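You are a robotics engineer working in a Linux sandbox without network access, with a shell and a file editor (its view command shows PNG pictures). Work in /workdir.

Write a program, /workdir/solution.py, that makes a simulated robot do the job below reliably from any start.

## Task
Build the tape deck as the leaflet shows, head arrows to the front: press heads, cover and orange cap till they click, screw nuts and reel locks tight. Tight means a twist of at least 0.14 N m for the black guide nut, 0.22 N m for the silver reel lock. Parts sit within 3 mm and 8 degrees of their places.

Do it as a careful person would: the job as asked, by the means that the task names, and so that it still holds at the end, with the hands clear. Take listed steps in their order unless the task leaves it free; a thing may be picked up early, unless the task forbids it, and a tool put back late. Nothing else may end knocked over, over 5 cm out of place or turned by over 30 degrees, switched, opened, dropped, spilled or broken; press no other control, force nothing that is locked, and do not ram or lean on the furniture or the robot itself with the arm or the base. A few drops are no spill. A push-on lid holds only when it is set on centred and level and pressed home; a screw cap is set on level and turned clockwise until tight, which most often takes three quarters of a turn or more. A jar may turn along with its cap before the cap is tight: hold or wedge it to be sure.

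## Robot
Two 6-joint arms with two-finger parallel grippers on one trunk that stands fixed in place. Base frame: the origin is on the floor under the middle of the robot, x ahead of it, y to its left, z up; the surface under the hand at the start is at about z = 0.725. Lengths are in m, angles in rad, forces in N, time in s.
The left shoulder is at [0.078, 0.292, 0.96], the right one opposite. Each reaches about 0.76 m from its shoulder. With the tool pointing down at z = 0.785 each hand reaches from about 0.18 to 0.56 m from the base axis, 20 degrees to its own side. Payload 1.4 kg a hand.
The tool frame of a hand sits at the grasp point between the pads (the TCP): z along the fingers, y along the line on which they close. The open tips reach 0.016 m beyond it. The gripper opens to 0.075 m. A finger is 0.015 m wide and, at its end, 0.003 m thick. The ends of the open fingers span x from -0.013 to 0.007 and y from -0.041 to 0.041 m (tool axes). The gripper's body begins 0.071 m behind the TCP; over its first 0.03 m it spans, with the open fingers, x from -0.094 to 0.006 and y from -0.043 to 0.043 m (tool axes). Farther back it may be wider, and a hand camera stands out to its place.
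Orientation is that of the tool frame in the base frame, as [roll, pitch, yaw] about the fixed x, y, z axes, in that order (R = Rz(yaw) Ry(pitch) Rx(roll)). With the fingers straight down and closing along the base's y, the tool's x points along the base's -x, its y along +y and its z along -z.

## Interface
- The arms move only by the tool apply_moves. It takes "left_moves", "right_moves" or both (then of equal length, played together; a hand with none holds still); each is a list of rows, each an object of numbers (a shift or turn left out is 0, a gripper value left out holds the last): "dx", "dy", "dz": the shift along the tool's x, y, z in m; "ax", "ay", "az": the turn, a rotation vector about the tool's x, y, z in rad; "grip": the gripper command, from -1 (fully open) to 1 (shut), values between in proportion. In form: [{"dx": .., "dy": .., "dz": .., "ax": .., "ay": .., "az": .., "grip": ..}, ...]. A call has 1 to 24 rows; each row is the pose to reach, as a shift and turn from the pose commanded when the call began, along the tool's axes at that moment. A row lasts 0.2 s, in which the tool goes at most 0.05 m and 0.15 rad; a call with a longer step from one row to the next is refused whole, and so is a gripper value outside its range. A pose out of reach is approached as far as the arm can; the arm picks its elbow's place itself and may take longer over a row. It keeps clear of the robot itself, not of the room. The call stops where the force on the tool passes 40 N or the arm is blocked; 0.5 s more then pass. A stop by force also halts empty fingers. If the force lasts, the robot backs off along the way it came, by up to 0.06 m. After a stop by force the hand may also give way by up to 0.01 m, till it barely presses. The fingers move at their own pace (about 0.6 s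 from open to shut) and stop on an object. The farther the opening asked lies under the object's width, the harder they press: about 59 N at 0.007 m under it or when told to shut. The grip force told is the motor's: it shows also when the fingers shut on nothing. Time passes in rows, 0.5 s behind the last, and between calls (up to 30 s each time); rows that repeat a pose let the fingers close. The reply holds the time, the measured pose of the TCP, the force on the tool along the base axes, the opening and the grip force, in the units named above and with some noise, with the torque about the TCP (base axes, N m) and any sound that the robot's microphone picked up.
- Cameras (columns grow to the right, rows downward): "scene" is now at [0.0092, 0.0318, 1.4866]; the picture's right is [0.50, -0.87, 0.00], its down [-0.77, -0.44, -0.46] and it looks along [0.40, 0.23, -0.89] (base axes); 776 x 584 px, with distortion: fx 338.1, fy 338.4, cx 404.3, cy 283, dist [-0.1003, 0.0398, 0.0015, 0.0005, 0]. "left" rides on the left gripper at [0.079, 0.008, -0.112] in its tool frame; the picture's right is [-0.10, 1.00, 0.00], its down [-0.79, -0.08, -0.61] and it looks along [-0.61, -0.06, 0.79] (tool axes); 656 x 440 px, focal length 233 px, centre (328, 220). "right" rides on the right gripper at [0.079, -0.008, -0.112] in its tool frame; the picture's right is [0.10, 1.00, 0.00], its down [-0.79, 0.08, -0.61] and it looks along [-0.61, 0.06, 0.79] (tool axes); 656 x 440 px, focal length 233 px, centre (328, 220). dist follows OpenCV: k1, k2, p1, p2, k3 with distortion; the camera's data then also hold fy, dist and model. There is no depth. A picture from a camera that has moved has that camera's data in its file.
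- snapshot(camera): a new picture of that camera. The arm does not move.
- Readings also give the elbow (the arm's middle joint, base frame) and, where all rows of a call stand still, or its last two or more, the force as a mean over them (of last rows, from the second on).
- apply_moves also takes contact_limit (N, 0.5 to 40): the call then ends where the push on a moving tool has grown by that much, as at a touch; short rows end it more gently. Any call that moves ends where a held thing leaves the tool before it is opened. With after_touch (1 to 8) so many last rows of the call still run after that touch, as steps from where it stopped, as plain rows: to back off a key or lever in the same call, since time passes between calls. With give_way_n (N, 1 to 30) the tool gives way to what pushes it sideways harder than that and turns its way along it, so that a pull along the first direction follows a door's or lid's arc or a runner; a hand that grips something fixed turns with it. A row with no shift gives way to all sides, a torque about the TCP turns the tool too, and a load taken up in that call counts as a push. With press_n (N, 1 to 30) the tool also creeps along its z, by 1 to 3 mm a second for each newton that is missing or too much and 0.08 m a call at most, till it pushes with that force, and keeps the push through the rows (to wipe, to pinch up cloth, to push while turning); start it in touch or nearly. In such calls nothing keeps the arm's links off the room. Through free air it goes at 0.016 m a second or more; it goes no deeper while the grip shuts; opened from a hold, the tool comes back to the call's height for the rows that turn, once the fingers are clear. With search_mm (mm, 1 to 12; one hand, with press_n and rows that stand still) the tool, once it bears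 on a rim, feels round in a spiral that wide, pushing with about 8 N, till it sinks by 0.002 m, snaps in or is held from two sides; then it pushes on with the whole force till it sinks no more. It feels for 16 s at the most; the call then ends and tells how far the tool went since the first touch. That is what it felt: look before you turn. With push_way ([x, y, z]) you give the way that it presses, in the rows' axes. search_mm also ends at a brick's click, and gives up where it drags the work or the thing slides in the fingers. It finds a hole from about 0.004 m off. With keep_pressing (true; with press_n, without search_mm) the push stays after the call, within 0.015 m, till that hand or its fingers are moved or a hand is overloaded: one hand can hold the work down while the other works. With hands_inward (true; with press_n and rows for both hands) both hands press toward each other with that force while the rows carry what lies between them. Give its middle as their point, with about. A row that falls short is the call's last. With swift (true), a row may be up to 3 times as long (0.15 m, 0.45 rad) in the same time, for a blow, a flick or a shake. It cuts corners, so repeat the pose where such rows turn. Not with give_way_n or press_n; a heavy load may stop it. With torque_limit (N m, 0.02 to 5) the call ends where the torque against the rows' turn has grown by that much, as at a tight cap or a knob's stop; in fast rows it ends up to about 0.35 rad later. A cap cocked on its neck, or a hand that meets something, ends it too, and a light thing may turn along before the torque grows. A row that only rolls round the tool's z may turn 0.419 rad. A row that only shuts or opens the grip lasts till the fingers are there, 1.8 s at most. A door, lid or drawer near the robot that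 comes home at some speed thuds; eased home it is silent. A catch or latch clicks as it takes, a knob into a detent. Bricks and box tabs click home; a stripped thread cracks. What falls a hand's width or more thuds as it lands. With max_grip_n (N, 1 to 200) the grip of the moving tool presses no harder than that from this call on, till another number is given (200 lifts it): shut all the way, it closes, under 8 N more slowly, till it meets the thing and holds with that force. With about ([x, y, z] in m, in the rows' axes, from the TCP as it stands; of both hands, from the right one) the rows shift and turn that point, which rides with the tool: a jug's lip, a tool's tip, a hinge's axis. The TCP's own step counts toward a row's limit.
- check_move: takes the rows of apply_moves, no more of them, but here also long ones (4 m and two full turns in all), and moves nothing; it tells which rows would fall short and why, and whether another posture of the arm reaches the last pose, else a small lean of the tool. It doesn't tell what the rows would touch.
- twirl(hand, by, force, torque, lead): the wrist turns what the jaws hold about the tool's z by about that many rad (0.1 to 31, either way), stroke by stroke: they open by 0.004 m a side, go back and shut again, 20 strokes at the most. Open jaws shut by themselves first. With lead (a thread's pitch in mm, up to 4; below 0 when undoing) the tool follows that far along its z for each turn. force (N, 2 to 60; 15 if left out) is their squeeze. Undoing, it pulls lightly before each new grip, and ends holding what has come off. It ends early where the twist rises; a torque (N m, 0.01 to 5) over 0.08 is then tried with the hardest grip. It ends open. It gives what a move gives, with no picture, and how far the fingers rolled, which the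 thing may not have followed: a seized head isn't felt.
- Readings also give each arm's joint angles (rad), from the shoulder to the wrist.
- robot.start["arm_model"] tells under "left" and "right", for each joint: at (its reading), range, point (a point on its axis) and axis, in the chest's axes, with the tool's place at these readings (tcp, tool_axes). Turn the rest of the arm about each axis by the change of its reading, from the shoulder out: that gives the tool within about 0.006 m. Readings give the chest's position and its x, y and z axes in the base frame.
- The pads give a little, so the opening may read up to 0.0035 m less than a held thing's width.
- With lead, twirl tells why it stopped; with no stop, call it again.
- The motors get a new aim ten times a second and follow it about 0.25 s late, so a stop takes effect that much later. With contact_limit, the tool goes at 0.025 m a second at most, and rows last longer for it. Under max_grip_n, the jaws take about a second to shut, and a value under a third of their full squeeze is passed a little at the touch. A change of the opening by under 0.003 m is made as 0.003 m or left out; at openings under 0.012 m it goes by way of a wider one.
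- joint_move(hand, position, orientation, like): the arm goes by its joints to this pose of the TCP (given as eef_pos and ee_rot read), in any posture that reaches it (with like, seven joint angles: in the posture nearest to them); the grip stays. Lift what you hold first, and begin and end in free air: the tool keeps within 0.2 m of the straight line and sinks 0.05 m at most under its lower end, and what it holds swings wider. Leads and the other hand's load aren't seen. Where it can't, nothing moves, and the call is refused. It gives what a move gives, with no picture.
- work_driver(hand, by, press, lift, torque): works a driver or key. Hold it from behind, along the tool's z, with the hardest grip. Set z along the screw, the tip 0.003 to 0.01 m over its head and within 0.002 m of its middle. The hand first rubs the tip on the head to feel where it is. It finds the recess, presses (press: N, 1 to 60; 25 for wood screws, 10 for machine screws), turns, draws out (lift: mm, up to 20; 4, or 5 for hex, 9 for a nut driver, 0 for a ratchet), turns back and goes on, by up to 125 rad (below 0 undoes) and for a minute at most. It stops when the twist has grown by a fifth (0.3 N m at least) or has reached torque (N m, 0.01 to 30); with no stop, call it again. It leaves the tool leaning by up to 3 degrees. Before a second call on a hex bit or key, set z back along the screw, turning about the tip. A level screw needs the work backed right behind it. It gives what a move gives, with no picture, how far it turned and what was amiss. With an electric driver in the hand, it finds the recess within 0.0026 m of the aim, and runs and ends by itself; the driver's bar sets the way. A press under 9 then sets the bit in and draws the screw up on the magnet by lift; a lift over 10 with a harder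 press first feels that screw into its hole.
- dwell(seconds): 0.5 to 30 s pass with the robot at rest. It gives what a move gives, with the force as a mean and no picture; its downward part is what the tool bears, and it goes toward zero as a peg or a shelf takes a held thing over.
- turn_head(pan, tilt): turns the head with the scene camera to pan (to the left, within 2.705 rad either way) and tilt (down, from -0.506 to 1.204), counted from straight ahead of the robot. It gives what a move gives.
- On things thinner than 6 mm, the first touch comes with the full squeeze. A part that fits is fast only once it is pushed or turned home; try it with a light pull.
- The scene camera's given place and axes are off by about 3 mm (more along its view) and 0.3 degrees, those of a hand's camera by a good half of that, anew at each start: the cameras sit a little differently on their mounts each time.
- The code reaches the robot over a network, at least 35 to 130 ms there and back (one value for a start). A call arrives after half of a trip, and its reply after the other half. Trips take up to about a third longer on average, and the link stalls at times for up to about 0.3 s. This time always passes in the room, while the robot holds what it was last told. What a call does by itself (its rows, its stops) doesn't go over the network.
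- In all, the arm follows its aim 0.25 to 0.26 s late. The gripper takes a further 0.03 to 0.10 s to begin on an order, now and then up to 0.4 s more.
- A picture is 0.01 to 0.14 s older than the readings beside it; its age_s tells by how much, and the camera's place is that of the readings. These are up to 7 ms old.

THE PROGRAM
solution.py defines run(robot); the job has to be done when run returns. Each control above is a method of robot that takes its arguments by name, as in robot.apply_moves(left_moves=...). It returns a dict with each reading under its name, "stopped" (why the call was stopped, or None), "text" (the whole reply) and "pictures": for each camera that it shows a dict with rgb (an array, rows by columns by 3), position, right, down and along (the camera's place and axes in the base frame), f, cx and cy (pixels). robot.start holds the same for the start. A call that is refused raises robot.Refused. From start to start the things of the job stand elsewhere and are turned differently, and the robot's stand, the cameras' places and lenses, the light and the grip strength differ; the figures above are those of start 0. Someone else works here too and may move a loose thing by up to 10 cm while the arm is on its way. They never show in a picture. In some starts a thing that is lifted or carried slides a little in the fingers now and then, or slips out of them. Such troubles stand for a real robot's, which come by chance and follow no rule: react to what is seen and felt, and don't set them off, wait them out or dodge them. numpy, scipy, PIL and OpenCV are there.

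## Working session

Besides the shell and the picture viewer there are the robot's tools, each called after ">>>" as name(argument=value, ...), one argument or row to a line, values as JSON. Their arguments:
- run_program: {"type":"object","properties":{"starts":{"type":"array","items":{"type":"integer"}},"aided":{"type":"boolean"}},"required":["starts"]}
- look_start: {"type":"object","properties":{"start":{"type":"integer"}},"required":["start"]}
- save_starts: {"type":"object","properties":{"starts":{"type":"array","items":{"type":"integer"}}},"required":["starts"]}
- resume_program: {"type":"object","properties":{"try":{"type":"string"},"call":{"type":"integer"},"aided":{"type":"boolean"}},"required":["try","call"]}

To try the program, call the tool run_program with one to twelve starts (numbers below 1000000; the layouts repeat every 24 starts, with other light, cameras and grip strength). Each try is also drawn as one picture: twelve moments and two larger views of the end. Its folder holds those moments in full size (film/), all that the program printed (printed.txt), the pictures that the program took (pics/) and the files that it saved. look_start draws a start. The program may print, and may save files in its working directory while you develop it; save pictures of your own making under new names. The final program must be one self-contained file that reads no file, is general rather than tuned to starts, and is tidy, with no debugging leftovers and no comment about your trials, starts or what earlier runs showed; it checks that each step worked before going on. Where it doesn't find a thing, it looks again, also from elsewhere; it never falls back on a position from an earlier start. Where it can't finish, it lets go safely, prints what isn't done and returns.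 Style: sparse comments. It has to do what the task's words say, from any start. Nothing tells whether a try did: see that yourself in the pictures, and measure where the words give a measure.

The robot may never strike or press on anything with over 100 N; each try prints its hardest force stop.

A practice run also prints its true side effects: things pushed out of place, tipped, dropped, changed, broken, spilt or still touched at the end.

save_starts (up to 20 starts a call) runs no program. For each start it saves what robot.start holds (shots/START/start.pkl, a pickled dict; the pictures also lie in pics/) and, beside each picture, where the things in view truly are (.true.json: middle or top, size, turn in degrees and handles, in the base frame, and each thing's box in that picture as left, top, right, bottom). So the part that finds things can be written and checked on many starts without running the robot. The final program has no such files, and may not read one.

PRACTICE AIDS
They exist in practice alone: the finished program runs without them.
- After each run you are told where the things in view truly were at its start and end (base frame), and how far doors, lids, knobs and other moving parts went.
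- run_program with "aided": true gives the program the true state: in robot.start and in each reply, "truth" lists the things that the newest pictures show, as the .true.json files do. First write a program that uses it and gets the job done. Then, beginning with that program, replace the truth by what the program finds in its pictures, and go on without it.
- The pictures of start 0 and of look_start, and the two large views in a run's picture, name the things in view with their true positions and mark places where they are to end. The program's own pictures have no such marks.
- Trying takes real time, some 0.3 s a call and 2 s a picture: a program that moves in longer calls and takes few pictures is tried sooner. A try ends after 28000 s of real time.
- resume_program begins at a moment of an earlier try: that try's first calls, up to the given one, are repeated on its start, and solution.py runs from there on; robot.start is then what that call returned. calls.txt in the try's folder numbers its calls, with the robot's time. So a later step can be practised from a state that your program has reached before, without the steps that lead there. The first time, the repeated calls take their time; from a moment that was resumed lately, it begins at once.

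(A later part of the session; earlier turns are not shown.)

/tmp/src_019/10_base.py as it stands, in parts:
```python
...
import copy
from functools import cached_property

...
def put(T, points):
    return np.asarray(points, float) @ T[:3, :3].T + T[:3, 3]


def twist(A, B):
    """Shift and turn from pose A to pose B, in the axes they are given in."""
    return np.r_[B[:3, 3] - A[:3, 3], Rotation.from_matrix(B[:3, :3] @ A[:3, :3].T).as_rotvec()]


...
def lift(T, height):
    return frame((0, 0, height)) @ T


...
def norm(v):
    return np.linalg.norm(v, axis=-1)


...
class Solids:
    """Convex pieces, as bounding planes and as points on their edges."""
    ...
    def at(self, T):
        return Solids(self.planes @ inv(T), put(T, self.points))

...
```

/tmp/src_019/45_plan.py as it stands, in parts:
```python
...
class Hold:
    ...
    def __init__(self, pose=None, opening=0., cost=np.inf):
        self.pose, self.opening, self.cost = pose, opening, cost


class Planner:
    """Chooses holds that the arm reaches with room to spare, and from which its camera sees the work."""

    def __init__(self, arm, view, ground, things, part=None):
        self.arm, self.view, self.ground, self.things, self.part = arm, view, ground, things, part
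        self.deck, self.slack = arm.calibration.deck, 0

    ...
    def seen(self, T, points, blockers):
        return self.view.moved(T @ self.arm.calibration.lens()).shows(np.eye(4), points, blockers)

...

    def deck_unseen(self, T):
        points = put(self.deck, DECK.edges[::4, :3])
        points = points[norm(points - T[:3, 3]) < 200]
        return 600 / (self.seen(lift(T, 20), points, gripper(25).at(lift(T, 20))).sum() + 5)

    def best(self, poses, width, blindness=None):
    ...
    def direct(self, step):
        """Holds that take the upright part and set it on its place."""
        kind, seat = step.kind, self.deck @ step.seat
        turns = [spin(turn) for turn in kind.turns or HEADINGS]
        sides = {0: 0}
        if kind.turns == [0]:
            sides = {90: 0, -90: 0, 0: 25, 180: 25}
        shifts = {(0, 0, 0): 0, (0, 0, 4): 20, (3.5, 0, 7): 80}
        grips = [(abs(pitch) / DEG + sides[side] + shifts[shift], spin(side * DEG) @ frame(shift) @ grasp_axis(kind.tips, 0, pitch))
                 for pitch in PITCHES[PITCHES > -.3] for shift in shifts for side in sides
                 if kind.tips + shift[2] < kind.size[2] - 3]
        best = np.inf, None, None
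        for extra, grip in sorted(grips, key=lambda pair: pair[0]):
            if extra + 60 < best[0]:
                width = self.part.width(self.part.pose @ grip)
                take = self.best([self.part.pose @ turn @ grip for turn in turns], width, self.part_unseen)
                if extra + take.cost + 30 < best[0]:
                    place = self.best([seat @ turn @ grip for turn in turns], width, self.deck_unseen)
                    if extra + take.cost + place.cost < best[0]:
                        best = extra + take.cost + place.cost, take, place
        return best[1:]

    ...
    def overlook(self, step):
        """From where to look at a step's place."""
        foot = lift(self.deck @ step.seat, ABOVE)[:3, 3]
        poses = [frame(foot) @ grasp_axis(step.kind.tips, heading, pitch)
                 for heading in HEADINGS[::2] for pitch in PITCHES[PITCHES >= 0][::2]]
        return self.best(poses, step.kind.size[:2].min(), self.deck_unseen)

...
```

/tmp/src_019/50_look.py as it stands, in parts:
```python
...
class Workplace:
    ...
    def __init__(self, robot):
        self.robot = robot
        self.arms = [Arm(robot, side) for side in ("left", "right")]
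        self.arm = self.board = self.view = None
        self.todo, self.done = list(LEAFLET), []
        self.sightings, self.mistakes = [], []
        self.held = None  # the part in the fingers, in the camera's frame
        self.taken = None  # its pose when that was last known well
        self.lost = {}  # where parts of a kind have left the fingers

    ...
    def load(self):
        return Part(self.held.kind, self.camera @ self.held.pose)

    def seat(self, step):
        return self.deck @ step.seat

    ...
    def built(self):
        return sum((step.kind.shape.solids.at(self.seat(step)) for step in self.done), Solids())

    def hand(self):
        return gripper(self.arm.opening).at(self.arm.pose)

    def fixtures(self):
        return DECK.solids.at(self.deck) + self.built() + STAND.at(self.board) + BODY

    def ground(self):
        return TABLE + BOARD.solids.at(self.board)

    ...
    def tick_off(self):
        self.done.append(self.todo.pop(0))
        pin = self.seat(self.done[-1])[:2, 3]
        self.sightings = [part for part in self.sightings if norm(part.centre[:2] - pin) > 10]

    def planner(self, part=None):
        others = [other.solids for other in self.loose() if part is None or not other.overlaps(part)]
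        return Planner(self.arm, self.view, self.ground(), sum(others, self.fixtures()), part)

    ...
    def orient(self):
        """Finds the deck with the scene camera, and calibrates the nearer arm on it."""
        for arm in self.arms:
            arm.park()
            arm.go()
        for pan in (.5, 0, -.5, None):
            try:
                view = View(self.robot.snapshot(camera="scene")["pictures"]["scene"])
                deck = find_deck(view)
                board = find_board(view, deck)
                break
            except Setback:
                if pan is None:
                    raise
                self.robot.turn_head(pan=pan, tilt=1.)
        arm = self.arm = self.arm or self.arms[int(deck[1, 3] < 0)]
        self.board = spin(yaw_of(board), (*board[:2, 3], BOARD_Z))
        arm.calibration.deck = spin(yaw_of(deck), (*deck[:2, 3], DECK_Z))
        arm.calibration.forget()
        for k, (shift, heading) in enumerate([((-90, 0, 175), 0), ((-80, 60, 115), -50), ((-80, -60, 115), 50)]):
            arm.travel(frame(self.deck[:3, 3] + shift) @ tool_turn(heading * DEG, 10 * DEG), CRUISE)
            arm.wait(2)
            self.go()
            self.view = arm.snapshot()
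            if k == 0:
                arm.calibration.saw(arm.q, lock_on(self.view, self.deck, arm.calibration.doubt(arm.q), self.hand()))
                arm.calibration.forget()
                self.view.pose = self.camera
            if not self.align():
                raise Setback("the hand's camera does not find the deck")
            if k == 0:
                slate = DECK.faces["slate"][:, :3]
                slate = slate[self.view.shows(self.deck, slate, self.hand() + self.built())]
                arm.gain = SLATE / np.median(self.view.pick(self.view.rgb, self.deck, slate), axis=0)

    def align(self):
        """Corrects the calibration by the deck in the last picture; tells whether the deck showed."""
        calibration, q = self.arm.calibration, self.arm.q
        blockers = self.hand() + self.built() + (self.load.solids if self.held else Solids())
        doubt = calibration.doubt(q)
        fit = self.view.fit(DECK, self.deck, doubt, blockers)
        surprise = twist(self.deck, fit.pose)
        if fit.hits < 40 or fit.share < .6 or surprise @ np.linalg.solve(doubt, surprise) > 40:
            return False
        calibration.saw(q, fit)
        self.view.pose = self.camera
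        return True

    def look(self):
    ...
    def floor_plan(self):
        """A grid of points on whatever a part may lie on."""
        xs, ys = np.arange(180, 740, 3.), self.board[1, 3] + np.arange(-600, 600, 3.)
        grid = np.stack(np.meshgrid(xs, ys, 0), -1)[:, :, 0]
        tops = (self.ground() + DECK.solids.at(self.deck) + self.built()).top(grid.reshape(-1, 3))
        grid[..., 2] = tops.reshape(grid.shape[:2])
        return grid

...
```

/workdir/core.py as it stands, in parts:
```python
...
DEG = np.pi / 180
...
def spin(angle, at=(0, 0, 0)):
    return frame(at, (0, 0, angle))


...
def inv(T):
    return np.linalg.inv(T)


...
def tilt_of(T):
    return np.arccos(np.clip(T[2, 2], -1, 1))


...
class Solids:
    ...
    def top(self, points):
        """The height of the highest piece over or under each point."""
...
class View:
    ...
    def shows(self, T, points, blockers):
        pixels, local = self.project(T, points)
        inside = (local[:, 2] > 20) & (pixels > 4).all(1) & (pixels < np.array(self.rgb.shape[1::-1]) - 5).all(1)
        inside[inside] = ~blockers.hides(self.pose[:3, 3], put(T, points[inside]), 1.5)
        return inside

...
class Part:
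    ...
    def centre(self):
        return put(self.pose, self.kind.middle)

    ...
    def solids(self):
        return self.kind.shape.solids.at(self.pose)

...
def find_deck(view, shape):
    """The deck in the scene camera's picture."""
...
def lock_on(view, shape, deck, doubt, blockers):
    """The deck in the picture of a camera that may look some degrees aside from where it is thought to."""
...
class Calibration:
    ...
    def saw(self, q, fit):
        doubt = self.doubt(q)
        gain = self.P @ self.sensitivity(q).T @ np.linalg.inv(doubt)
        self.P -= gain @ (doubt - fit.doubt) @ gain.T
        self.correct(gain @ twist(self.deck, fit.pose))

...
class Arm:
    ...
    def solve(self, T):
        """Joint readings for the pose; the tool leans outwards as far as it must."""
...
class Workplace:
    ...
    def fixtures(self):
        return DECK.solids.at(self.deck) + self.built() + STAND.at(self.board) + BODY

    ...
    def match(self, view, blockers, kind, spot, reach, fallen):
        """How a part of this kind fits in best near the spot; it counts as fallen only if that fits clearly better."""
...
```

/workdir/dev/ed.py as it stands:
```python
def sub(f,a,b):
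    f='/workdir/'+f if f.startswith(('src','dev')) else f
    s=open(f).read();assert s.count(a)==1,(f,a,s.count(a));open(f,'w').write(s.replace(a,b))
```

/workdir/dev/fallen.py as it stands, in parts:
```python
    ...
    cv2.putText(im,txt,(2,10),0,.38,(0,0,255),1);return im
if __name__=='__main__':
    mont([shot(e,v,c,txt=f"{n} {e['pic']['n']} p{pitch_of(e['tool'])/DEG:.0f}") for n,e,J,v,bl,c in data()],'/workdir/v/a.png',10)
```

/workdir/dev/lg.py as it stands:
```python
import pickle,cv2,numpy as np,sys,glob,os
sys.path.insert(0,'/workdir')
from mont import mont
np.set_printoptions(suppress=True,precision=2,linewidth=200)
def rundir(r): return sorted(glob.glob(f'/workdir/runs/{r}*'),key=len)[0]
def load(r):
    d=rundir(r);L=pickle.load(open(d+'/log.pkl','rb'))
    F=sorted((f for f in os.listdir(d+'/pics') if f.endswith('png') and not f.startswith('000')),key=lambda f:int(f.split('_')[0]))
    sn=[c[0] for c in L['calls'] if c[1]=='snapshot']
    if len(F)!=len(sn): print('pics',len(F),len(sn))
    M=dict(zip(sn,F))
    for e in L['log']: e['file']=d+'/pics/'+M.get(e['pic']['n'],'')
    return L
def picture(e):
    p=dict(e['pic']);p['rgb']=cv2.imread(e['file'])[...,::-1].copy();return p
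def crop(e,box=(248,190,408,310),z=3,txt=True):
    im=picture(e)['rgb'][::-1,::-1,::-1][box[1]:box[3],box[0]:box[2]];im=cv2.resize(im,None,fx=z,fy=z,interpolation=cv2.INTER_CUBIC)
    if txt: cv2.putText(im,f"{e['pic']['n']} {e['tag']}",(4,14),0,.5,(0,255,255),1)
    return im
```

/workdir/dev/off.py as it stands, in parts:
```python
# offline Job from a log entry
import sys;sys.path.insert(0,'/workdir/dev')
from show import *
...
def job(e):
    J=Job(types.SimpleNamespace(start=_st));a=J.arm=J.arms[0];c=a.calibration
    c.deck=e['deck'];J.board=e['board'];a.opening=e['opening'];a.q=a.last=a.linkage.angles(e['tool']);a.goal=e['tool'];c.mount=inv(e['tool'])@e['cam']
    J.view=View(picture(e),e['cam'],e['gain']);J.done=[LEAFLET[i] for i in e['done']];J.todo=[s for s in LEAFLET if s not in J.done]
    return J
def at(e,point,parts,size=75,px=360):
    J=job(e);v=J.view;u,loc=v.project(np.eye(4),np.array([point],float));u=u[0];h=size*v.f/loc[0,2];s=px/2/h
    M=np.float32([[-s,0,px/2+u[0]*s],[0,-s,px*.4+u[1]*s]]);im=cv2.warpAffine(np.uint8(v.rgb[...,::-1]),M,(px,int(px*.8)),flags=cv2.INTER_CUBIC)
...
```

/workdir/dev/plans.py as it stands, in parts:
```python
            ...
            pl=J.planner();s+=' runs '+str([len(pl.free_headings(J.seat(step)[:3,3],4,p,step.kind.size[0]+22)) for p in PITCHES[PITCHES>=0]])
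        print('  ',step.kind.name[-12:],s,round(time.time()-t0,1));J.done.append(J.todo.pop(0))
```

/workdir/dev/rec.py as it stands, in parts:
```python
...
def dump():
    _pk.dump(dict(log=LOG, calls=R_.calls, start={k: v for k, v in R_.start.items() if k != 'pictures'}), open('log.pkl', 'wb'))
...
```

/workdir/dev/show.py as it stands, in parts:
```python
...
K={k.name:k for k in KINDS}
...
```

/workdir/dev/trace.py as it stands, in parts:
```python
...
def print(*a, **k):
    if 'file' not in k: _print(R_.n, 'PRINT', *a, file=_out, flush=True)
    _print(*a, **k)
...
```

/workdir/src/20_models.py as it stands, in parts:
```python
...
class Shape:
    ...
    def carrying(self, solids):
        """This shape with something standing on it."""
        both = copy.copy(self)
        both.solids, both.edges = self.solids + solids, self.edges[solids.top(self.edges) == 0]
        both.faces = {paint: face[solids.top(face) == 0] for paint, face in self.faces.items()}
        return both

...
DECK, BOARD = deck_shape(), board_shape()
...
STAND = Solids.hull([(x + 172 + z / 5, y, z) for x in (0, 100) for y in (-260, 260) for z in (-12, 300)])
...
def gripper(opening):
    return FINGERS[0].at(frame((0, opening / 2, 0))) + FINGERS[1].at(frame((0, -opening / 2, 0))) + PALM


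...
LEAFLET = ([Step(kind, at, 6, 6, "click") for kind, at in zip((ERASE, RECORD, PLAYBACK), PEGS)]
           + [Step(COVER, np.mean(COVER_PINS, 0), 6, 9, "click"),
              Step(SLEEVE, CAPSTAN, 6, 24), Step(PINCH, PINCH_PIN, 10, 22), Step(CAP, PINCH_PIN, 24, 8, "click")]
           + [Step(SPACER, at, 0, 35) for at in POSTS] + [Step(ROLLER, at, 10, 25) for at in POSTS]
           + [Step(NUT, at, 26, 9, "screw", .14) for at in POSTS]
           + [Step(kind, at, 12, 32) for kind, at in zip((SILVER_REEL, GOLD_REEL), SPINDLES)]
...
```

```bash
cd /workdir && python - <<'E'
import sys;sys.path.insert(0,'dev')
from ed import sub
f='src/50_look.py'
sub(f,'''        self.todo, self.done = list(LEAFLET), []
''','''        self.todo, self.done = list(LEAFLET), []
        self.rig = DECK  # with the parts that are done
''')
sub(f,'return DECK.solids.at(self.deck) + self.built() + STAND','return self.rig.solids.at(self.deck) + STAND')
sub(f,'''        self.done.append(self.todo.pop(0))
        pin = self.seat(self.done[-1])[:2, 3]
        self.sightings = [part for part in self.sightings if norm(part.centre[:2] - pin) > 10]
''','''        step = self.todo.pop(0)
        self.done.append(step)
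        self.rig = self.rig.carrying(step.kind.shape.solids.at(step.seat))
        self.sightings = [part for part in self.sightings if norm((part.centre - self.seat(step)[:3, 3])[:2]) > 10]
''')
sub(f,'Planner(self.arm, self.view, self.ground(),','Planner(self.arm, self.view, self.rig, self.ground(),')
sub(f,'find_deck(view)','find_deck(view, self.rig)')
sub(f,'''                arm.calibration.saw(arm.q, lock_on(self.view, self.deck, arm.calibration.doubt(arm.q), self.hand()))
''','''                doubt = arm.calibration.doubt(arm.q)
                arm.calibration.saw(arm.q, lock_on(self.view, self.rig, self.deck, doubt, self.hand()))
''')
sub(f,'if not self.align():','if self.align() < .6:')
sub(f,'''                slate = DECK.faces["slate"][:, :3]
                slate = slate[self.view.shows(self.deck, slate, self.hand() + self.built())]
''','''                slate = self.rig.faces["slate"][:, :3]
                slate = slate[self.view.shows(self.deck, slate, self.hand() + self.built())]
''')
sub(f,'''        """Corrects the calibration by the deck in the last picture; tells whether the deck showed."""
        calibration, q = self.arm.calibration, self.arm.q
        blockers = self.hand() + self.built() + (self.load.solids if self.held else Solids())
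        doubt = calibration.doubt(q)
        fit = self.view.fit(DECK, self.deck, doubt, blockers)
        surprise = twist(self.deck, fit.pose)
        if fit.hits < 40 or fit.share < .6 or surprise @ np.linalg.solve(doubt, surprise) > 40:
            return False
        calibration.saw(q, fit)
        self.view.pose = self.camera
        return True
''','''        """Corrects the calibration by the deck in the last picture; gives the share of its edges that were found."""
        calibration, q, step = self.arm.calibration, self.arm.q, self.todo[0]
        cover = self.load if self.held else Part(step.kind, self.seat(step))
        doubt = calibration.doubt(q)
        fit = self.view.fit(self.rig, self.deck, doubt, self.hand() + cover.solids)
        surprise = twist(self.deck, fit.pose)
        if surprise @ np.linalg.solve(doubt, surprise) > 40:
            return 0
        if fit.share >= (.6 if fit.hits >= 40 else .7) and fit.hits >= 15:
            calibration.saw(q, fit)
            self.view.pose = self.camera
        return fit.share
''')
sub(f,'(self.ground() + DECK.solids.at(self.deck) + self.built())','(self.ground() + self.rig.solids.at(self.deck))')
f='src/45_plan.py'
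sub(f,'''    def __init__(self, arm, view, ground, things, part=None):
        self.arm, self.view, self.ground, self.things, self.part = arm, view, ground, things, part
''','''    def __init__(self, arm, view, rig, ground, things, part=None):
        self.arm, self.view, self.rig, self.ground, self.things, self.part = arm, view, rig, ground, things, part
''')
sub(f,'''    def deck_unseen(self, T):
        points = put(self.deck, DECK.edges[::4, :3])
        points = points[norm(points - T[:3, 3]) < 200]
        return 600 / (self.seen(lift(T, 20), points, gripper(25).at(lift(T, 20))).sum() + 5)
''','''    def deck_unseen(self, step, T):
        points, T = put(self.deck, self.rig.edges[::4, :3]), lift(T, 20)
        blockers = gripper(25).at(T) + step.kind.shape.solids.at(lift(self.deck @ step.seat, step.pin))
        return 600 / (self.seen(T, points[norm(points - T[:3, 3]) < 200], blockers).sum() + 5)
''')
sub(f,'width, self.deck_unseen)\n                    if','width, partial(self.deck_unseen, step))\n                    if')
sub(f,'.min(), self.deck_unseen)','.min(), partial(self.deck_unseen, step))')
sub('src/10_base.py','import cached_property','import cached_property, partial')
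sub('dev/off.py','J.todo=[s for s in LEAFLET if s not in J.done]\n','''J.todo=[s for s in LEAFLET if s not in J.done]
    for s in J.done: J.rig=J.rig.carrying(s.kind.shape.solids.at(s.seat))
    if e['step'] is not None and LEAFLET[e['step']] in J.todo: J.todo.remove(LEAFLET[e['step']]);J.todo.insert(0,LEAFLET[e['step']])
''')
sub('dev/plans.py','J.done.append(J.todo.pop(0))','J.tick_off()')
E
./build.sh; python dev/plans.py 0 23 | cut -c1-190
```

```text
layout 0 217 1.3
   k erase head True p10/10 24 36 [ 27.  67. -40. -36.  -3. -15.] | 31 36 [  4.  32.  10. -52.  -1.  -4.] 0.1
    record head True p20/20 29 36 [ 34.  66. -38. -41. -15. -47.] | 50 25 [  0.  24.  24. -68.   0.   0.] 0.1
   layback head True p0/0 28 40 [ 27.  64. -34. -31.   0.  71.] | 39 40 [  2.  32.  11. -43.   0.  88.] 0.1
   head cover True p20/20 38 56 [-32.  69. -47. -33. -17. -57.] | 45 56 [  3.  31.   9. -40. -20. -93.] 0.0
   pstan sleeve True p0/0 25 30 [-31.  66. -38. -29.   0.   1.] | 35 30 [-11.  45. -11. -34.   0.  11.] 0.0
   pinch roller True p10/10 25 46 [-37.  62. -28. -43.  -1.  -8.] | 34 46 [-14.  31.  12. -53.   2.  14.] 0.2
   e roller cap True p0/0 21 37 [ 28.  62. -27. -34.   0.   2.] | 38 37 [-15.  39.  -3. -36.  -0.  -0.] 0.0
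   brass spacer True p0/0 22 32 [ 33.  33.  32. -65.   0.   4.] | 47 32 [ 15.  44.  -7. -38.   0.   0.] 0.2
   brass spacer True p0/0 22 32 [-49.  53.  -6. -46.  -0.  -4.] | 45 32 [-24.  49. -14. -34.  -0.  -6.] 0.1
   guide roller True p0/0 25 44 [ 43.  46.   8. -54.  -0. -23.] | 36 44 [ 15.  44.  -7. -36.   0.   0.] 0.0
   guide roller True p0/0 25 44 [-57.  63. -27. -36.  -0.  -7.] | 35 44 [-24.  48. -15. -33.  -0.  -6.] 0.0
   ck guide nut True p0/0 22 43 [ 41.  59. -21. -37.  -0.  -1.] | 38 43 [ 15.  42.  -9. -33.   0.   0.] runs [25, 23, 23, 23, 23, 21, 21, 21, 19, 19, 19] 0.8
   ck guide nut True p5/5 28 43 [-46.  68. -40. -32.   0.   1.] | 35 43 [-23.  41.  -8. -38.  -1.  -7.] runs [25, 23, 23, 23, 23, 21, 21, 21, 19, 19, 19] 0.8
    silver reel True p30/30 23 54 [ 23.  68. -39. -58.   3.   6.] | 43 54 [  7.  38.   1. -69.  -3.  -6.] 0.1
   ty gold reel True p35/35 27 54 [-29.  70. -43. -63.  -1.  -1.] | 53 54 [ -7.  44.  -8. -58. -27. -47.] 0.1
   er reel lock True p0/0 29 49 [ 31.  65. -34. -31.  -0. -76.] | 58 49 [  1.  58. -40. -18.  -0. -91.] runs [5, 7, 23, 23, 21, 19, 19, 19, 17, 17, 17] 1.0
   er reel lock True p15/15 24 49 [-42.  67. -39. -43.  -1.  -3.] | 54 49 [-13.  57. -39. -28. -11. -46.] runs [3, 4, 23, 21, 19, 19, 19, 17, 17, 17, 15] 0.8
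layout 23 217 1.2
   k erase head True p30/30 71 40 [ 15.  75. -56. -21.  30.  86.] | 30 40 [  0.  54. -25. -59.  -2.  -3.] 0.1
    record head True p25/25 33 40 [ 23.  68. -42. -42.  20.  50.] | 29 40 [  0.  51. -21. -55.  -2.  -4.] 0.0
   layback head True p15/15 36 40 [ 15.  69. -45. -26.  15.  83.] | 29 40 [  0.  54. -28. -41.  -1.  -4.] 0.1
   head cover True p40/40 52 56 [-24.  74. -52. -40. -36. -60.] | 29 56 [  1.  39.   4. -83.  -3.  -3.] 0.0
   pstan sleeve True p15/15 25 30 [-33.  67. -40. -42.   1.   3.] | 35 30 [ -1.  41.  -4. -51.   3.  12.] 0.1
   pinch roller True p25/25 24 46 [-37.  64. -31. -58.  -3.  -7.] | 39 46 [  6.  36.   4. -55. -20. -53.] 0.1
   e roller cap True p0/0 36 37 [ 20.  60. -25. -36.  -0. -95.] | 42 37 [ -0.  52. -27. -25.  -0. -34.] 0.3
   brass spacer True p40/40 27 32 [ -37.   34.   42. -115.   -3.   -4.] | 48 32 [ -0.  65. -39. -66.  -3.  -3.] 0.2
   brass spacer True p-5/-5 45 32 [ 33.  19.  61. -76.  -3.  43.] | 44 32 [  1.  46.  -8. -33.   0.  -5.] 0.5
   guide roller True p40/40 29 44 [ 50.  43.  22. -99. -22. -29.] | 39 44 [ -0.  64. -40. -64.  -3.  -3.] 0.3
   guide roller True p0/0 31 44 [-57.  66. -34. -33.  -0. -66.] | 33 44 [  1.  40.  -1. -39.  -0.  -5.] 0.0
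   ck guide nut True p40/40 22 43 [  32.   37.   30. -107.   -1.   -2.] | 43 43 [ -0.  63. -42. -61.  -3.  -3.] runs [0, 0, 0, 0, 0, 0, 0, 0, 5, 9, 9] 0.6
   ck guide nut True p20/20 29 43 [-46.  69. -43. -46.   0.   1.] | 34 43 [  2.  21.  24. -65.  -2.  -6.] runs [25, 23, 23, 23, 23, 21, 21, 21, 19, 19, 19] 0.4
    silver reel True p40/40 19 54 [ 18.  66. -31. -75.  -2.  -2.] | 44 54 [-11.  51. -18. -73.  -5.  -6.] 0.1
   ty gold reel True p50/50 36 54 [-30.  80. -53. -76.   0.   0.] | 39 54 [ -13.   18.   46. -114.   -4.   -4.] 0.1
   er reel lock True p35/35 21 49 [-42.  64. -29. -70.  -2.  -3.] | 48 49 [-13.  55. -30. -59.   5.   7.] runs [0, 0, 0, 0, 0, 0, 7, 9, 11, 11, 13] 0.4
   er reel lock True p0/0 31 49 [ 34.  67. -39. -29.   0.  86.] | 43 49 [-14.  50. -25. -25.   0.  10.] runs [23, 23, 23, 23, 23, 21, 21, 21, 19, 19, 19] 0.4
```

```bash
cd /workdir && for n in 0 2 3 5 6 7 11 22 23; do echo "-- $n"; awk '/== 3 head/{f=1} /== 4 caps/{f=0} f' runs/019_start$n/out.txt | grep "PECK\|CLICK\|load.*off" | sed 's/  */ /g; s/\[ /[/g; s/ \]/]/g; s/\. / /g; s/load.*off/o/' | cut -c1-110 | awk '{ if ($2=="o") {$1="";$2=""; printf "%s", $0} else print "\n   " $0 }' | head -14; done
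```

```text
-- 0
  [-0.8 1.4 48.7]  [2.5 5.4 22.4]  [1.2 4.6 22.3]  [1.4 4 20.7]  [1.4 3.4 21.]  [-0.8 -1.2 13.5]  [-0.2 -1.9 13.4]
   120 PECK 6 [0 0.] depth -5.23 off [0.3 -3.1] F [1.9 1.8 15.1] tilt 1
  [-0.9 -2.6 8.2]  [-3.6 -2.4 9.]  [-1.8 -2.7 9.1]  [-1.5 -2.6 8.9]  [-2.5 -2.9 8.7]  [-1.1 -2.8 9.1]
   133 PECK 6 [0 0.] depth -0.41 off [-0 -3.8] F [-0.3 0.2 4.6] tilt 2

   135 CLICK False 2 '' [-0.7 -2.3 8.2]
  [-2.6 -2.4 9.9]  [-1.7 -2.9 9.8]  [-0.7 -1.6 12.5]  [-1.1 -1.2 13.4]  [0.4 -1.9 14.6]
   146 PECK 5 [-0 -1.2] depth 0.66 off [1.2 -3.4] F [0.8 0.9 3.5] tilt 1

   149 CLICK False 3 '' [0.7 -1.7 7.4]
  [-0.2 1 14.4]  [-0.2 0.5 15.4]  [-0.1 0.6 15.1]  [0.5 1.1 14.8]
   158 PECK 4 [0 1.2] depth 2.34 off [0.9 0.1] F [-0.9 0.5 2.5] tilt 1

   160 CLICK True 2 'snap' [-0.3 0.5 -3.6]
-- 2
  [-0.7 0.3 49.]  [2.3 3.8 21.5]  [2 2.5 21.5]  [0.8 2.3 21.4]  [1.1 1.8 21.]  [1.5 1 20.2]  [0.2 -0.8 2.]
   138 PECK 6 [0 0.] depth 7.11 off [2.3 -1.] F [-0.3 2.1 7.3] tilt 1

   139 CLICK True 1 'snap' [1.5 0.6 -0.5]
-- 3
  [-0.4 -0.1 48.8]  [3.4 3.9 21.8]  [3.6 3.4 21.4]  [3.4 2.6 20.9]  [3.7 2.1 20.4]  [0.2 0.1 2.9]  [0.2 0.1 5.4]
   112 PECK 6 [0 0.] depth 6.24 off [0.3 0.6] F [-0.7 2.2 4.9] tilt 1

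   113 CLICK True 1 'snap' [-0.2 0.7 0.8]
-- 5
  [-2.6 0.8 49.2]  [2.5 4.6 21.9]  [2.6 4.1 21.9]  [2.6 3.3 21.8]  [2.8 2.3 21.3]  [3.1 1.2 21.]  [0.4 -0.5 2.3]
   132 PECK 6 [0 0.] depth 6.15 off [2.5 -0.6] F [0.8 2.1 7.] tilt 1

   133 CLICK True 1 'snap' [1 0.4 -0.2]
-- 6
  [1.6 -1 49.4]  [3.7 2.8 21.5]  [3.8 2.5 21.5]  [-4.1 -1.4 12.3]  [-0.5 -1 5.7]  [-0.5 -1.3 10.3]  [-3.2 -0.8 12.2]
   138 PECK 6 [0 0.] depth -3.55 off [-2.4 0.2] F [2.1 2 7.7] tilt 1
  [-5.1 -4.8 9.]  [-3.3 -1.4 10.9]  [-2.4 -1.6 12.8]  [-3.3 -1.2 13.]  [2.1 1.9 18.]  [1.4 1.7 17.8]
   151 PECK 6 [0 0.] depth -9.4 off [1.7 2.6] F [-0.4 1.1 9.9] tilt 0
  [0.1 2.3 18.1]  [-1.7 -2.2 9.4]  [-0.5 -3 12.5]  [-1.6 -3 13.4]  [0.7 -1.7 13.8]  [-0.1 -1.2 12.]
   164 PECK 6 [-0 -1.2] depth 8.09 off [-0.6 0.1] F [0.9 0.4 0.3] tilt 1

   165 CLICK True 1 'snap' [-1.5 0.6 -3.4]
-- 7
-- 11
  [-1.7 -2.2 47.4]  [-2.2 1.6 12.6]  [3.6 2.5 21.2]  [-1 -0.1 11.4]  [-1.6 0.6 12.3]  [-1.5 -0.6 12.2]  [3.6 0.2 21.2]
   127 PECK 6 [0 0.] depth -8.66 off [6 -0.] F [-0.2 -0.2 3.2] tilt 1
  [1.7 -0.8 13.9]  [-0.3 -0.5 13.5]  [-0.6 -0.5 13.9]  [-0.8 0.5 13.2]  [-0.5 0 13.9]  [-0.2 -0 13.6]
   140 PECK 6 [0 0.] depth -4.38 off [-0.2 0.1] F [0.9 0.2 6.8] tilt 1
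  [1.5 -1.1 14.1]  [1.5 -0.7 15.5]  [1.9 -0.1 14.9]  [1.5 0.4 13.6]
   149 PECK 4 [1.2 -0.] depth 0.07 off [2 0.] F [1.9 0.5 3.7] tilt 1

   151 CLICK False 2 '' [0.8 -0.1 7.6]
  [-0.4 0.4 16.]  [0.3 0.4 17.7]  [-0.1 0.9 17.7]  [0.8 1.6 17.4]  [-0.4 0.9 17.7]  [-0 0.8 17.5]
   164 PECK 6 [-1.2 0.] depth -8.66 off [1 0.4] F [1.3 0.4 10.3] tilt 0
  [1.4 -0.1 10.9]  [1.3 1 12.]  [-0.5 2.2 18.]  [1 1.1 17.5]  [1.3 1.3 17.8]  [0.7 1.8 17.7]
   177 PECK 6 [0 1.2] depth -8.08 off [1.7 1.3] F [1.2 0.5 10.3] tilt 1
  [1.1 1 16.7]  [0.3 0.6 17.4]  [-0.7 -0.8 17.7]  [-1.2 -0.7 17.8]  [1.2 -3.4 9.1]  [1 -3.6 9.3]
   190 PECK 6 [-0 -1.2] depth -0.21 off [1.6 -3.8] F [1.4 0.6 7.2] tilt 1
-- 22
  [-1.8 -2.8 47.6]  [-1.6 1.6 12.8]  [-0.8 -0.3 12.8]  [0.5 -0.3 15.9]
   140 PECK 3 [0 0.] depth 6.41 off [0.2 -0.4] F [0 0.7 1.] tilt 1

   141 CLICK True 1 'snap' [0.3 1.2 0.3]
-- 23
  [-5.9 -3.6 45.]  [-0.9 1 12.7]  [-1.1 0.6 14.2]  [-0.9 1.3 15.]  [-0.8 2 16.]  [-0.9 0.6 12.7]  [-0.8 -0.5 13.8]
   154 PECK 6 [0 0.] depth 3.04 off [1.1 -0.9] F [1.6 -0.2 0.8] tilt 0

   156 CLICK True 2 'snap' [2.1 -0.9 1.9]
```

```bash
cd /workdir && cat > dev/reg.py <<'E'
# reg.py out.pkl [kind-substring...]: close looks of run 019 against the truth
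import sys;sys.path.insert(0,'/workdir/dev')
from off import *
def truth(e,kind):
    d=[t for t in e['truth'] or [] if 'deck' in t['name']]
    return d,[t for t in e['truth'] or [] if t['name']==kind.name]
def cases(runs,tags=('above',),per=2):
    for r in runs:
        L=load(r);cnt={};TD=None
        for e in L['log']:
            for t in e['truth'] or []:
                if 'deck' in t['name']: TD=spin(t['yaw']*DEG,(t['centre'][0]*1e3,t['centre'][1]*1e3,t['centre'][2]*1e3+3))
            if e['tag'] not in tags or e['step'] is None or TD is None or e['held']: continue
            kind=LEAFLET[e['step']].kind;C=e['deck']@inv(TD)
            c=[(put(C,np.array(t['centre'])*1e3),t) for t in e['truth'] or [] if t['name']==kind.name]
            if not c: continue
            p,t=min(c,key=lambda x:norm(x[0]-e['tool'][:3,3]))
            if norm(p-e['tool'][:3,3])>75: continue
            key=(e['step'],t['tilt']>20);cnt[key]=cnt.get(key,0)+1
            if cnt[key]<=per: yield r,e,kind,p,t
RUNS=[f'019_start{n}' for n in (0,2,3,5,6,7,11,22,23)]
if __name__=='__main__':
    R={};want=sys.argv[2:]
    for r,e,kind,p,t in cases(RUNS):
        if want and not any(w in kind.name for w in want): continue
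        J=job(e);spot=np.r_[p[:2]+(3,-2),J.ground().top(p[None])[0]]
        f=J.match(J.view,J.hand()+J.fixtures(),kind,spot,12,True)
        R[r[4:],e['pic']['n'],kind.name]=(f.score,f.centre-p,tilt_of(f.pose)/DEG,t['tilt'])
    pickle.dump(R,open(sys.argv[1],'wb'))
E
cat > dev/cmp.py <<'E'
import sys,pickle,numpy as np
np.set_printoptions(suppress=True,precision=1)
A,B=(pickle.load(open(f,'rb')) for f in sys.argv[1:3]);K={}
def bad(v,name):
    d=abs(v[2]-v[3]);d=min(d,abs(180-v[2]-v[3])) if any(w in name for w in('roller','spacer','sleeve')) and 'cap' not in name.split() else d
    return d>12 or v[0]<.4 or np.linalg.norm(v[1][:2])>6
for k in B:
    if k not in A: continue
    a,b=A[k],B[k];K.setdefault(k[2],[]).append((a[0],b[0],np.linalg.norm(a[1][:2]),np.linalg.norm(b[1][:2])))
    if bad(a,k[2]) or bad(b,k[2]) or np.linalg.norm(a[1]-b[1])>1.5: print(*k,f"true {a[3]} | {a[0]:.2f} {a[1]} t{a[2]:.0f} | {b[0]:.2f} {b[1]} t{b[2]:.0f}")
for k,v in K.items(): v=np.array(v);print(k,len(v),'mean',v.mean(0).round(2).tolist(),'min',v[:,:2].min(0).round(2).tolist())
E
time python dev/reg.py /tmp/r0.pkl; python dev/cmp.py /tmp/r0.pkl /tmp/r0.pkl | cut -c1-90
```

```text
start0 575 full silver reel true 0 | 0.31 [0.4 1.5 3.8] t0 | 0.31 [0.4 1.5 3.8] t0
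start0 635 empty gold reel true 0 | 0.00 [ 3.  -2.   1.1] t0 | 0.00 [ 3.  -2.   1.1] t0
start0 759 silver reel lock true 0 | 0.61 [-0.9  7.7  2.3] t0 | 0.61 [-0.9  7.7  2.3] t0
start0 868 silver reel lock true 0 | 0.51 [ 0.4  9.8 -0.4] t0 | 0.51 [ 0.4  9.8 -0.4] t0
start2 574 empty gold reel true 12 | 0.00 [  3.   -2.  -75.4] t0 | 0.00 [  3.   -2.  -75.4
start2 613 silver reel lock true 0 | 0.31 [ 0.8 -0.9  1.2] t0 | 0.31 [ 0.8 -0.9  1.2] t0
start2 693 silver reel lock true 0 | 0.36 [ 1.6 -4.1 -1.8] t0 | 0.36 [ 1.6 -4.1 -1.8] t0
start2 961 silver reel lock true 0 | 0.00 [  3.   -2.  -82.7] t0 | 0.00 [  3.   -2.  -82.7
start3 132 capstan sleeve true 0 | 0.48 [-7.3 -1.5  5.7] t0 | 0.48 [-7.3 -1.5  5.7] t0
start3 280 capstan sleeve true 90 | 0.00 [ 3.  -2.  11.5] t0 | 0.00 [ 3.  -2.  11.5] t0
start3 378 capstan sleeve true 90 | 0.00 [ 3.  -2.  11.3] t0 | 0.00 [ 3.  -2.  11.3] t0
start3 829 empty gold reel true 12 | 0.00 [  3.   -2.  -73.9] t0 | 0.00 [  3.   -2.  -73.9
start3 989 silver reel lock true 0 | 0.67 [ 3.   9.8 -3. ] t0 | 0.67 [ 3.   9.8 -3. ] t0
start5 260 guide roller true 90 | 0.38 [-0.9  3.   2.2] t39 | 0.38 [-0.9  3.   2.2] t39
start5 524 empty gold reel true 0 | 0.38 [-4.2  1.6  3.1] t0 | 0.38 [-4.2  1.6  3.1] t0
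start5 544 silver reel lock true 0 | 0.30 [-1.4  4.2  0.2] t0 | 0.30 [-1.4  4.2  0.2] t0
start5 547 silver reel lock true 0 | 0.47 [ 0.8 -6.2  0.5] t0 | 0.47 [ 0.8 -6.2  0.5] t0
start6 340 guide roller true 31 | 0.73 [ 1.1 -1.   1.4] t45 | 0.73 [ 1.1 -1.   1.4] t45
start6 464 black guide nut true 0 | 0.60 [ 0.9 -1.1  0.6] t180 | 0.60 [ 0.9 -1.1  0.6] t18
start6 467 black guide nut true 0 | 0.36 [-1.2 -1.5  5.5] t90 | 0.36 [-1.2 -1.5  5.5] t90
start6 705 empty gold reel true 0 | 0.00 [ 3.  -2.   1.7] t0 | 0.00 [ 3.  -2.   1.7] t0
start7 620 empty gold reel true 0 | 0.84 [ 4.3 -4.9  3.6] t0 | 0.84 [ 4.3 -4.9  3.6] t0
start7 662 empty gold reel true 0 | 0.37 [  7.3 -12.   -1.7] t0 | 0.37 [  7.3 -12.   -1.7]
start22 489 black guide nut true 0 | 0.82 [-2.9 -2.2  6. ] t30 | 0.82 [-2.9 -2.2  6. ] t30
start22 585 black guide nut true 0 | 0.79 [-3.9  0.8  5.6] t47 | 0.79 [-3.9  0.8  5.6] t47
start22 691 full silver reel true 0 | 0.28 [1.9 2.4 3. ] t0 | 0.28 [1.9 2.4 3. ] t0
start22 726 full silver reel true 0 | 0.28 [1.7 2.1 2.5] t0 | 0.28 [1.7 2.1 2.5] t0
start22 922 silver reel lock true 0 | 0.81 [-1.2 -6.5 -0.5] t0 | 0.81 [-1.2 -6.5 -0.5] t0
start23 29 black erase head true 0 | 0.94 [1.4 7.2 0.7] t0 | 0.94 [1.4 7.2 0.7] t0
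start23 57 red record head true 0 | 0.92 [2.1 9.  0. ] t0 | 0.92 [2.1 9.  0. ] t0
start23 180 rubber pinch roller true 0 | 0.95 [-2.1 -6.5  0.6] t0 | 0.95 [-2.1 -6.5  0.6] 
start23 275 guide roller true 0 | 0.69 [3.2 7.8 1.1] t0 | 0.69 [3.2 7.8 1.1] t0
start23 304 guide roller true 0 | 0.78 [-4.2 -6.2 -0.6] t0 | 0.78 [-4.2 -6.2 -0.6] t0
start23 306 guide roller true 0 | 0.64 [-7.7 -5.8 -0.9] t0 | 0.64 [-7.7 -5.8 -0.9] t0
start23 325 black guide nut true 0 | 0.20 [-2.1  3.3  6.7] t90 | 0.20 [-2.1  3.3  6.7] t90
start23 439 black guide nut true 0 | 0.60 [-2.3 -7.2 -0.1] t0 | 0.60 [-2.3 -7.2 -0.1] t0
start23 533 full silver reel true 0 | 0.19 [2.4 1.1 2.4] t0 | 0.19 [2.4 1.1 2.4] t0
start23 565 full silver reel true 0 | 0.19 [2.5 1.  2.4] t0 | 0.19 [2.5 1.  2.4] t0
start23 2267 empty gold reel true 0 | 0.79 [ 5.1 -3.9  5.5] t1 | 0.79 [ 5.1 -3.9  5.5] t1
start23 2291 silver reel lock true 0 | 0.75 [  5.9 -11.1  -2.3] t0 | 0.75 [  5.9 -11.1  -2
black erase head 9 mean [0.87, 0.87, 2.24, 2.24] min [0.78, 0.78]
red record head 9 mean [0.96, 0.96, 2.58, 2.58] min [0.86, 0.86]
green playback head 10 mean [0.87, 0.87, 1.11, 1.11] min [0.56, 0.56]
capstan sleeve 11 mean [0.52, 0.52, 2.25, 2.25] min [0.0, 0.0]
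rubber pinch roller 9 mean [0.94, 0.94, 1.98, 1.98] min [0.83, 0.83]
brass spacer 19 mean [0.83, 0.83, 2.6, 2.6] min [0.71, 0.71]
guide roller 29 mean [0.71, 0.71, 2.85, 2.85] min [0.38, 0.38]
black guide nut 28 mean [0.67, 0.67, 2.18, 2.18] min [0.2, 0.2]
full silver reel 11 mean [0.55, 0.55, 2.38, 2.38] min [0.19, 0.19]
empty gold reel 15 mean [0.55, 0.55, 4.4, 4.4] min [0.0, 0.0]
silver reel lock 19 mean [0.59, 0.59, 4.92, 4.92] min [0.0, 0.0]
real	0m35.675s
user	0m34.174s
sys	0m0.866s
```

```bash
cd /workdir && python dev/show.py near 019_start6 464 467 019_start22 489 585 019_start23 325 019_start0 473 wide 019_start23 533 019_start22 691 019_start0 575
```

```text
(no output)
```

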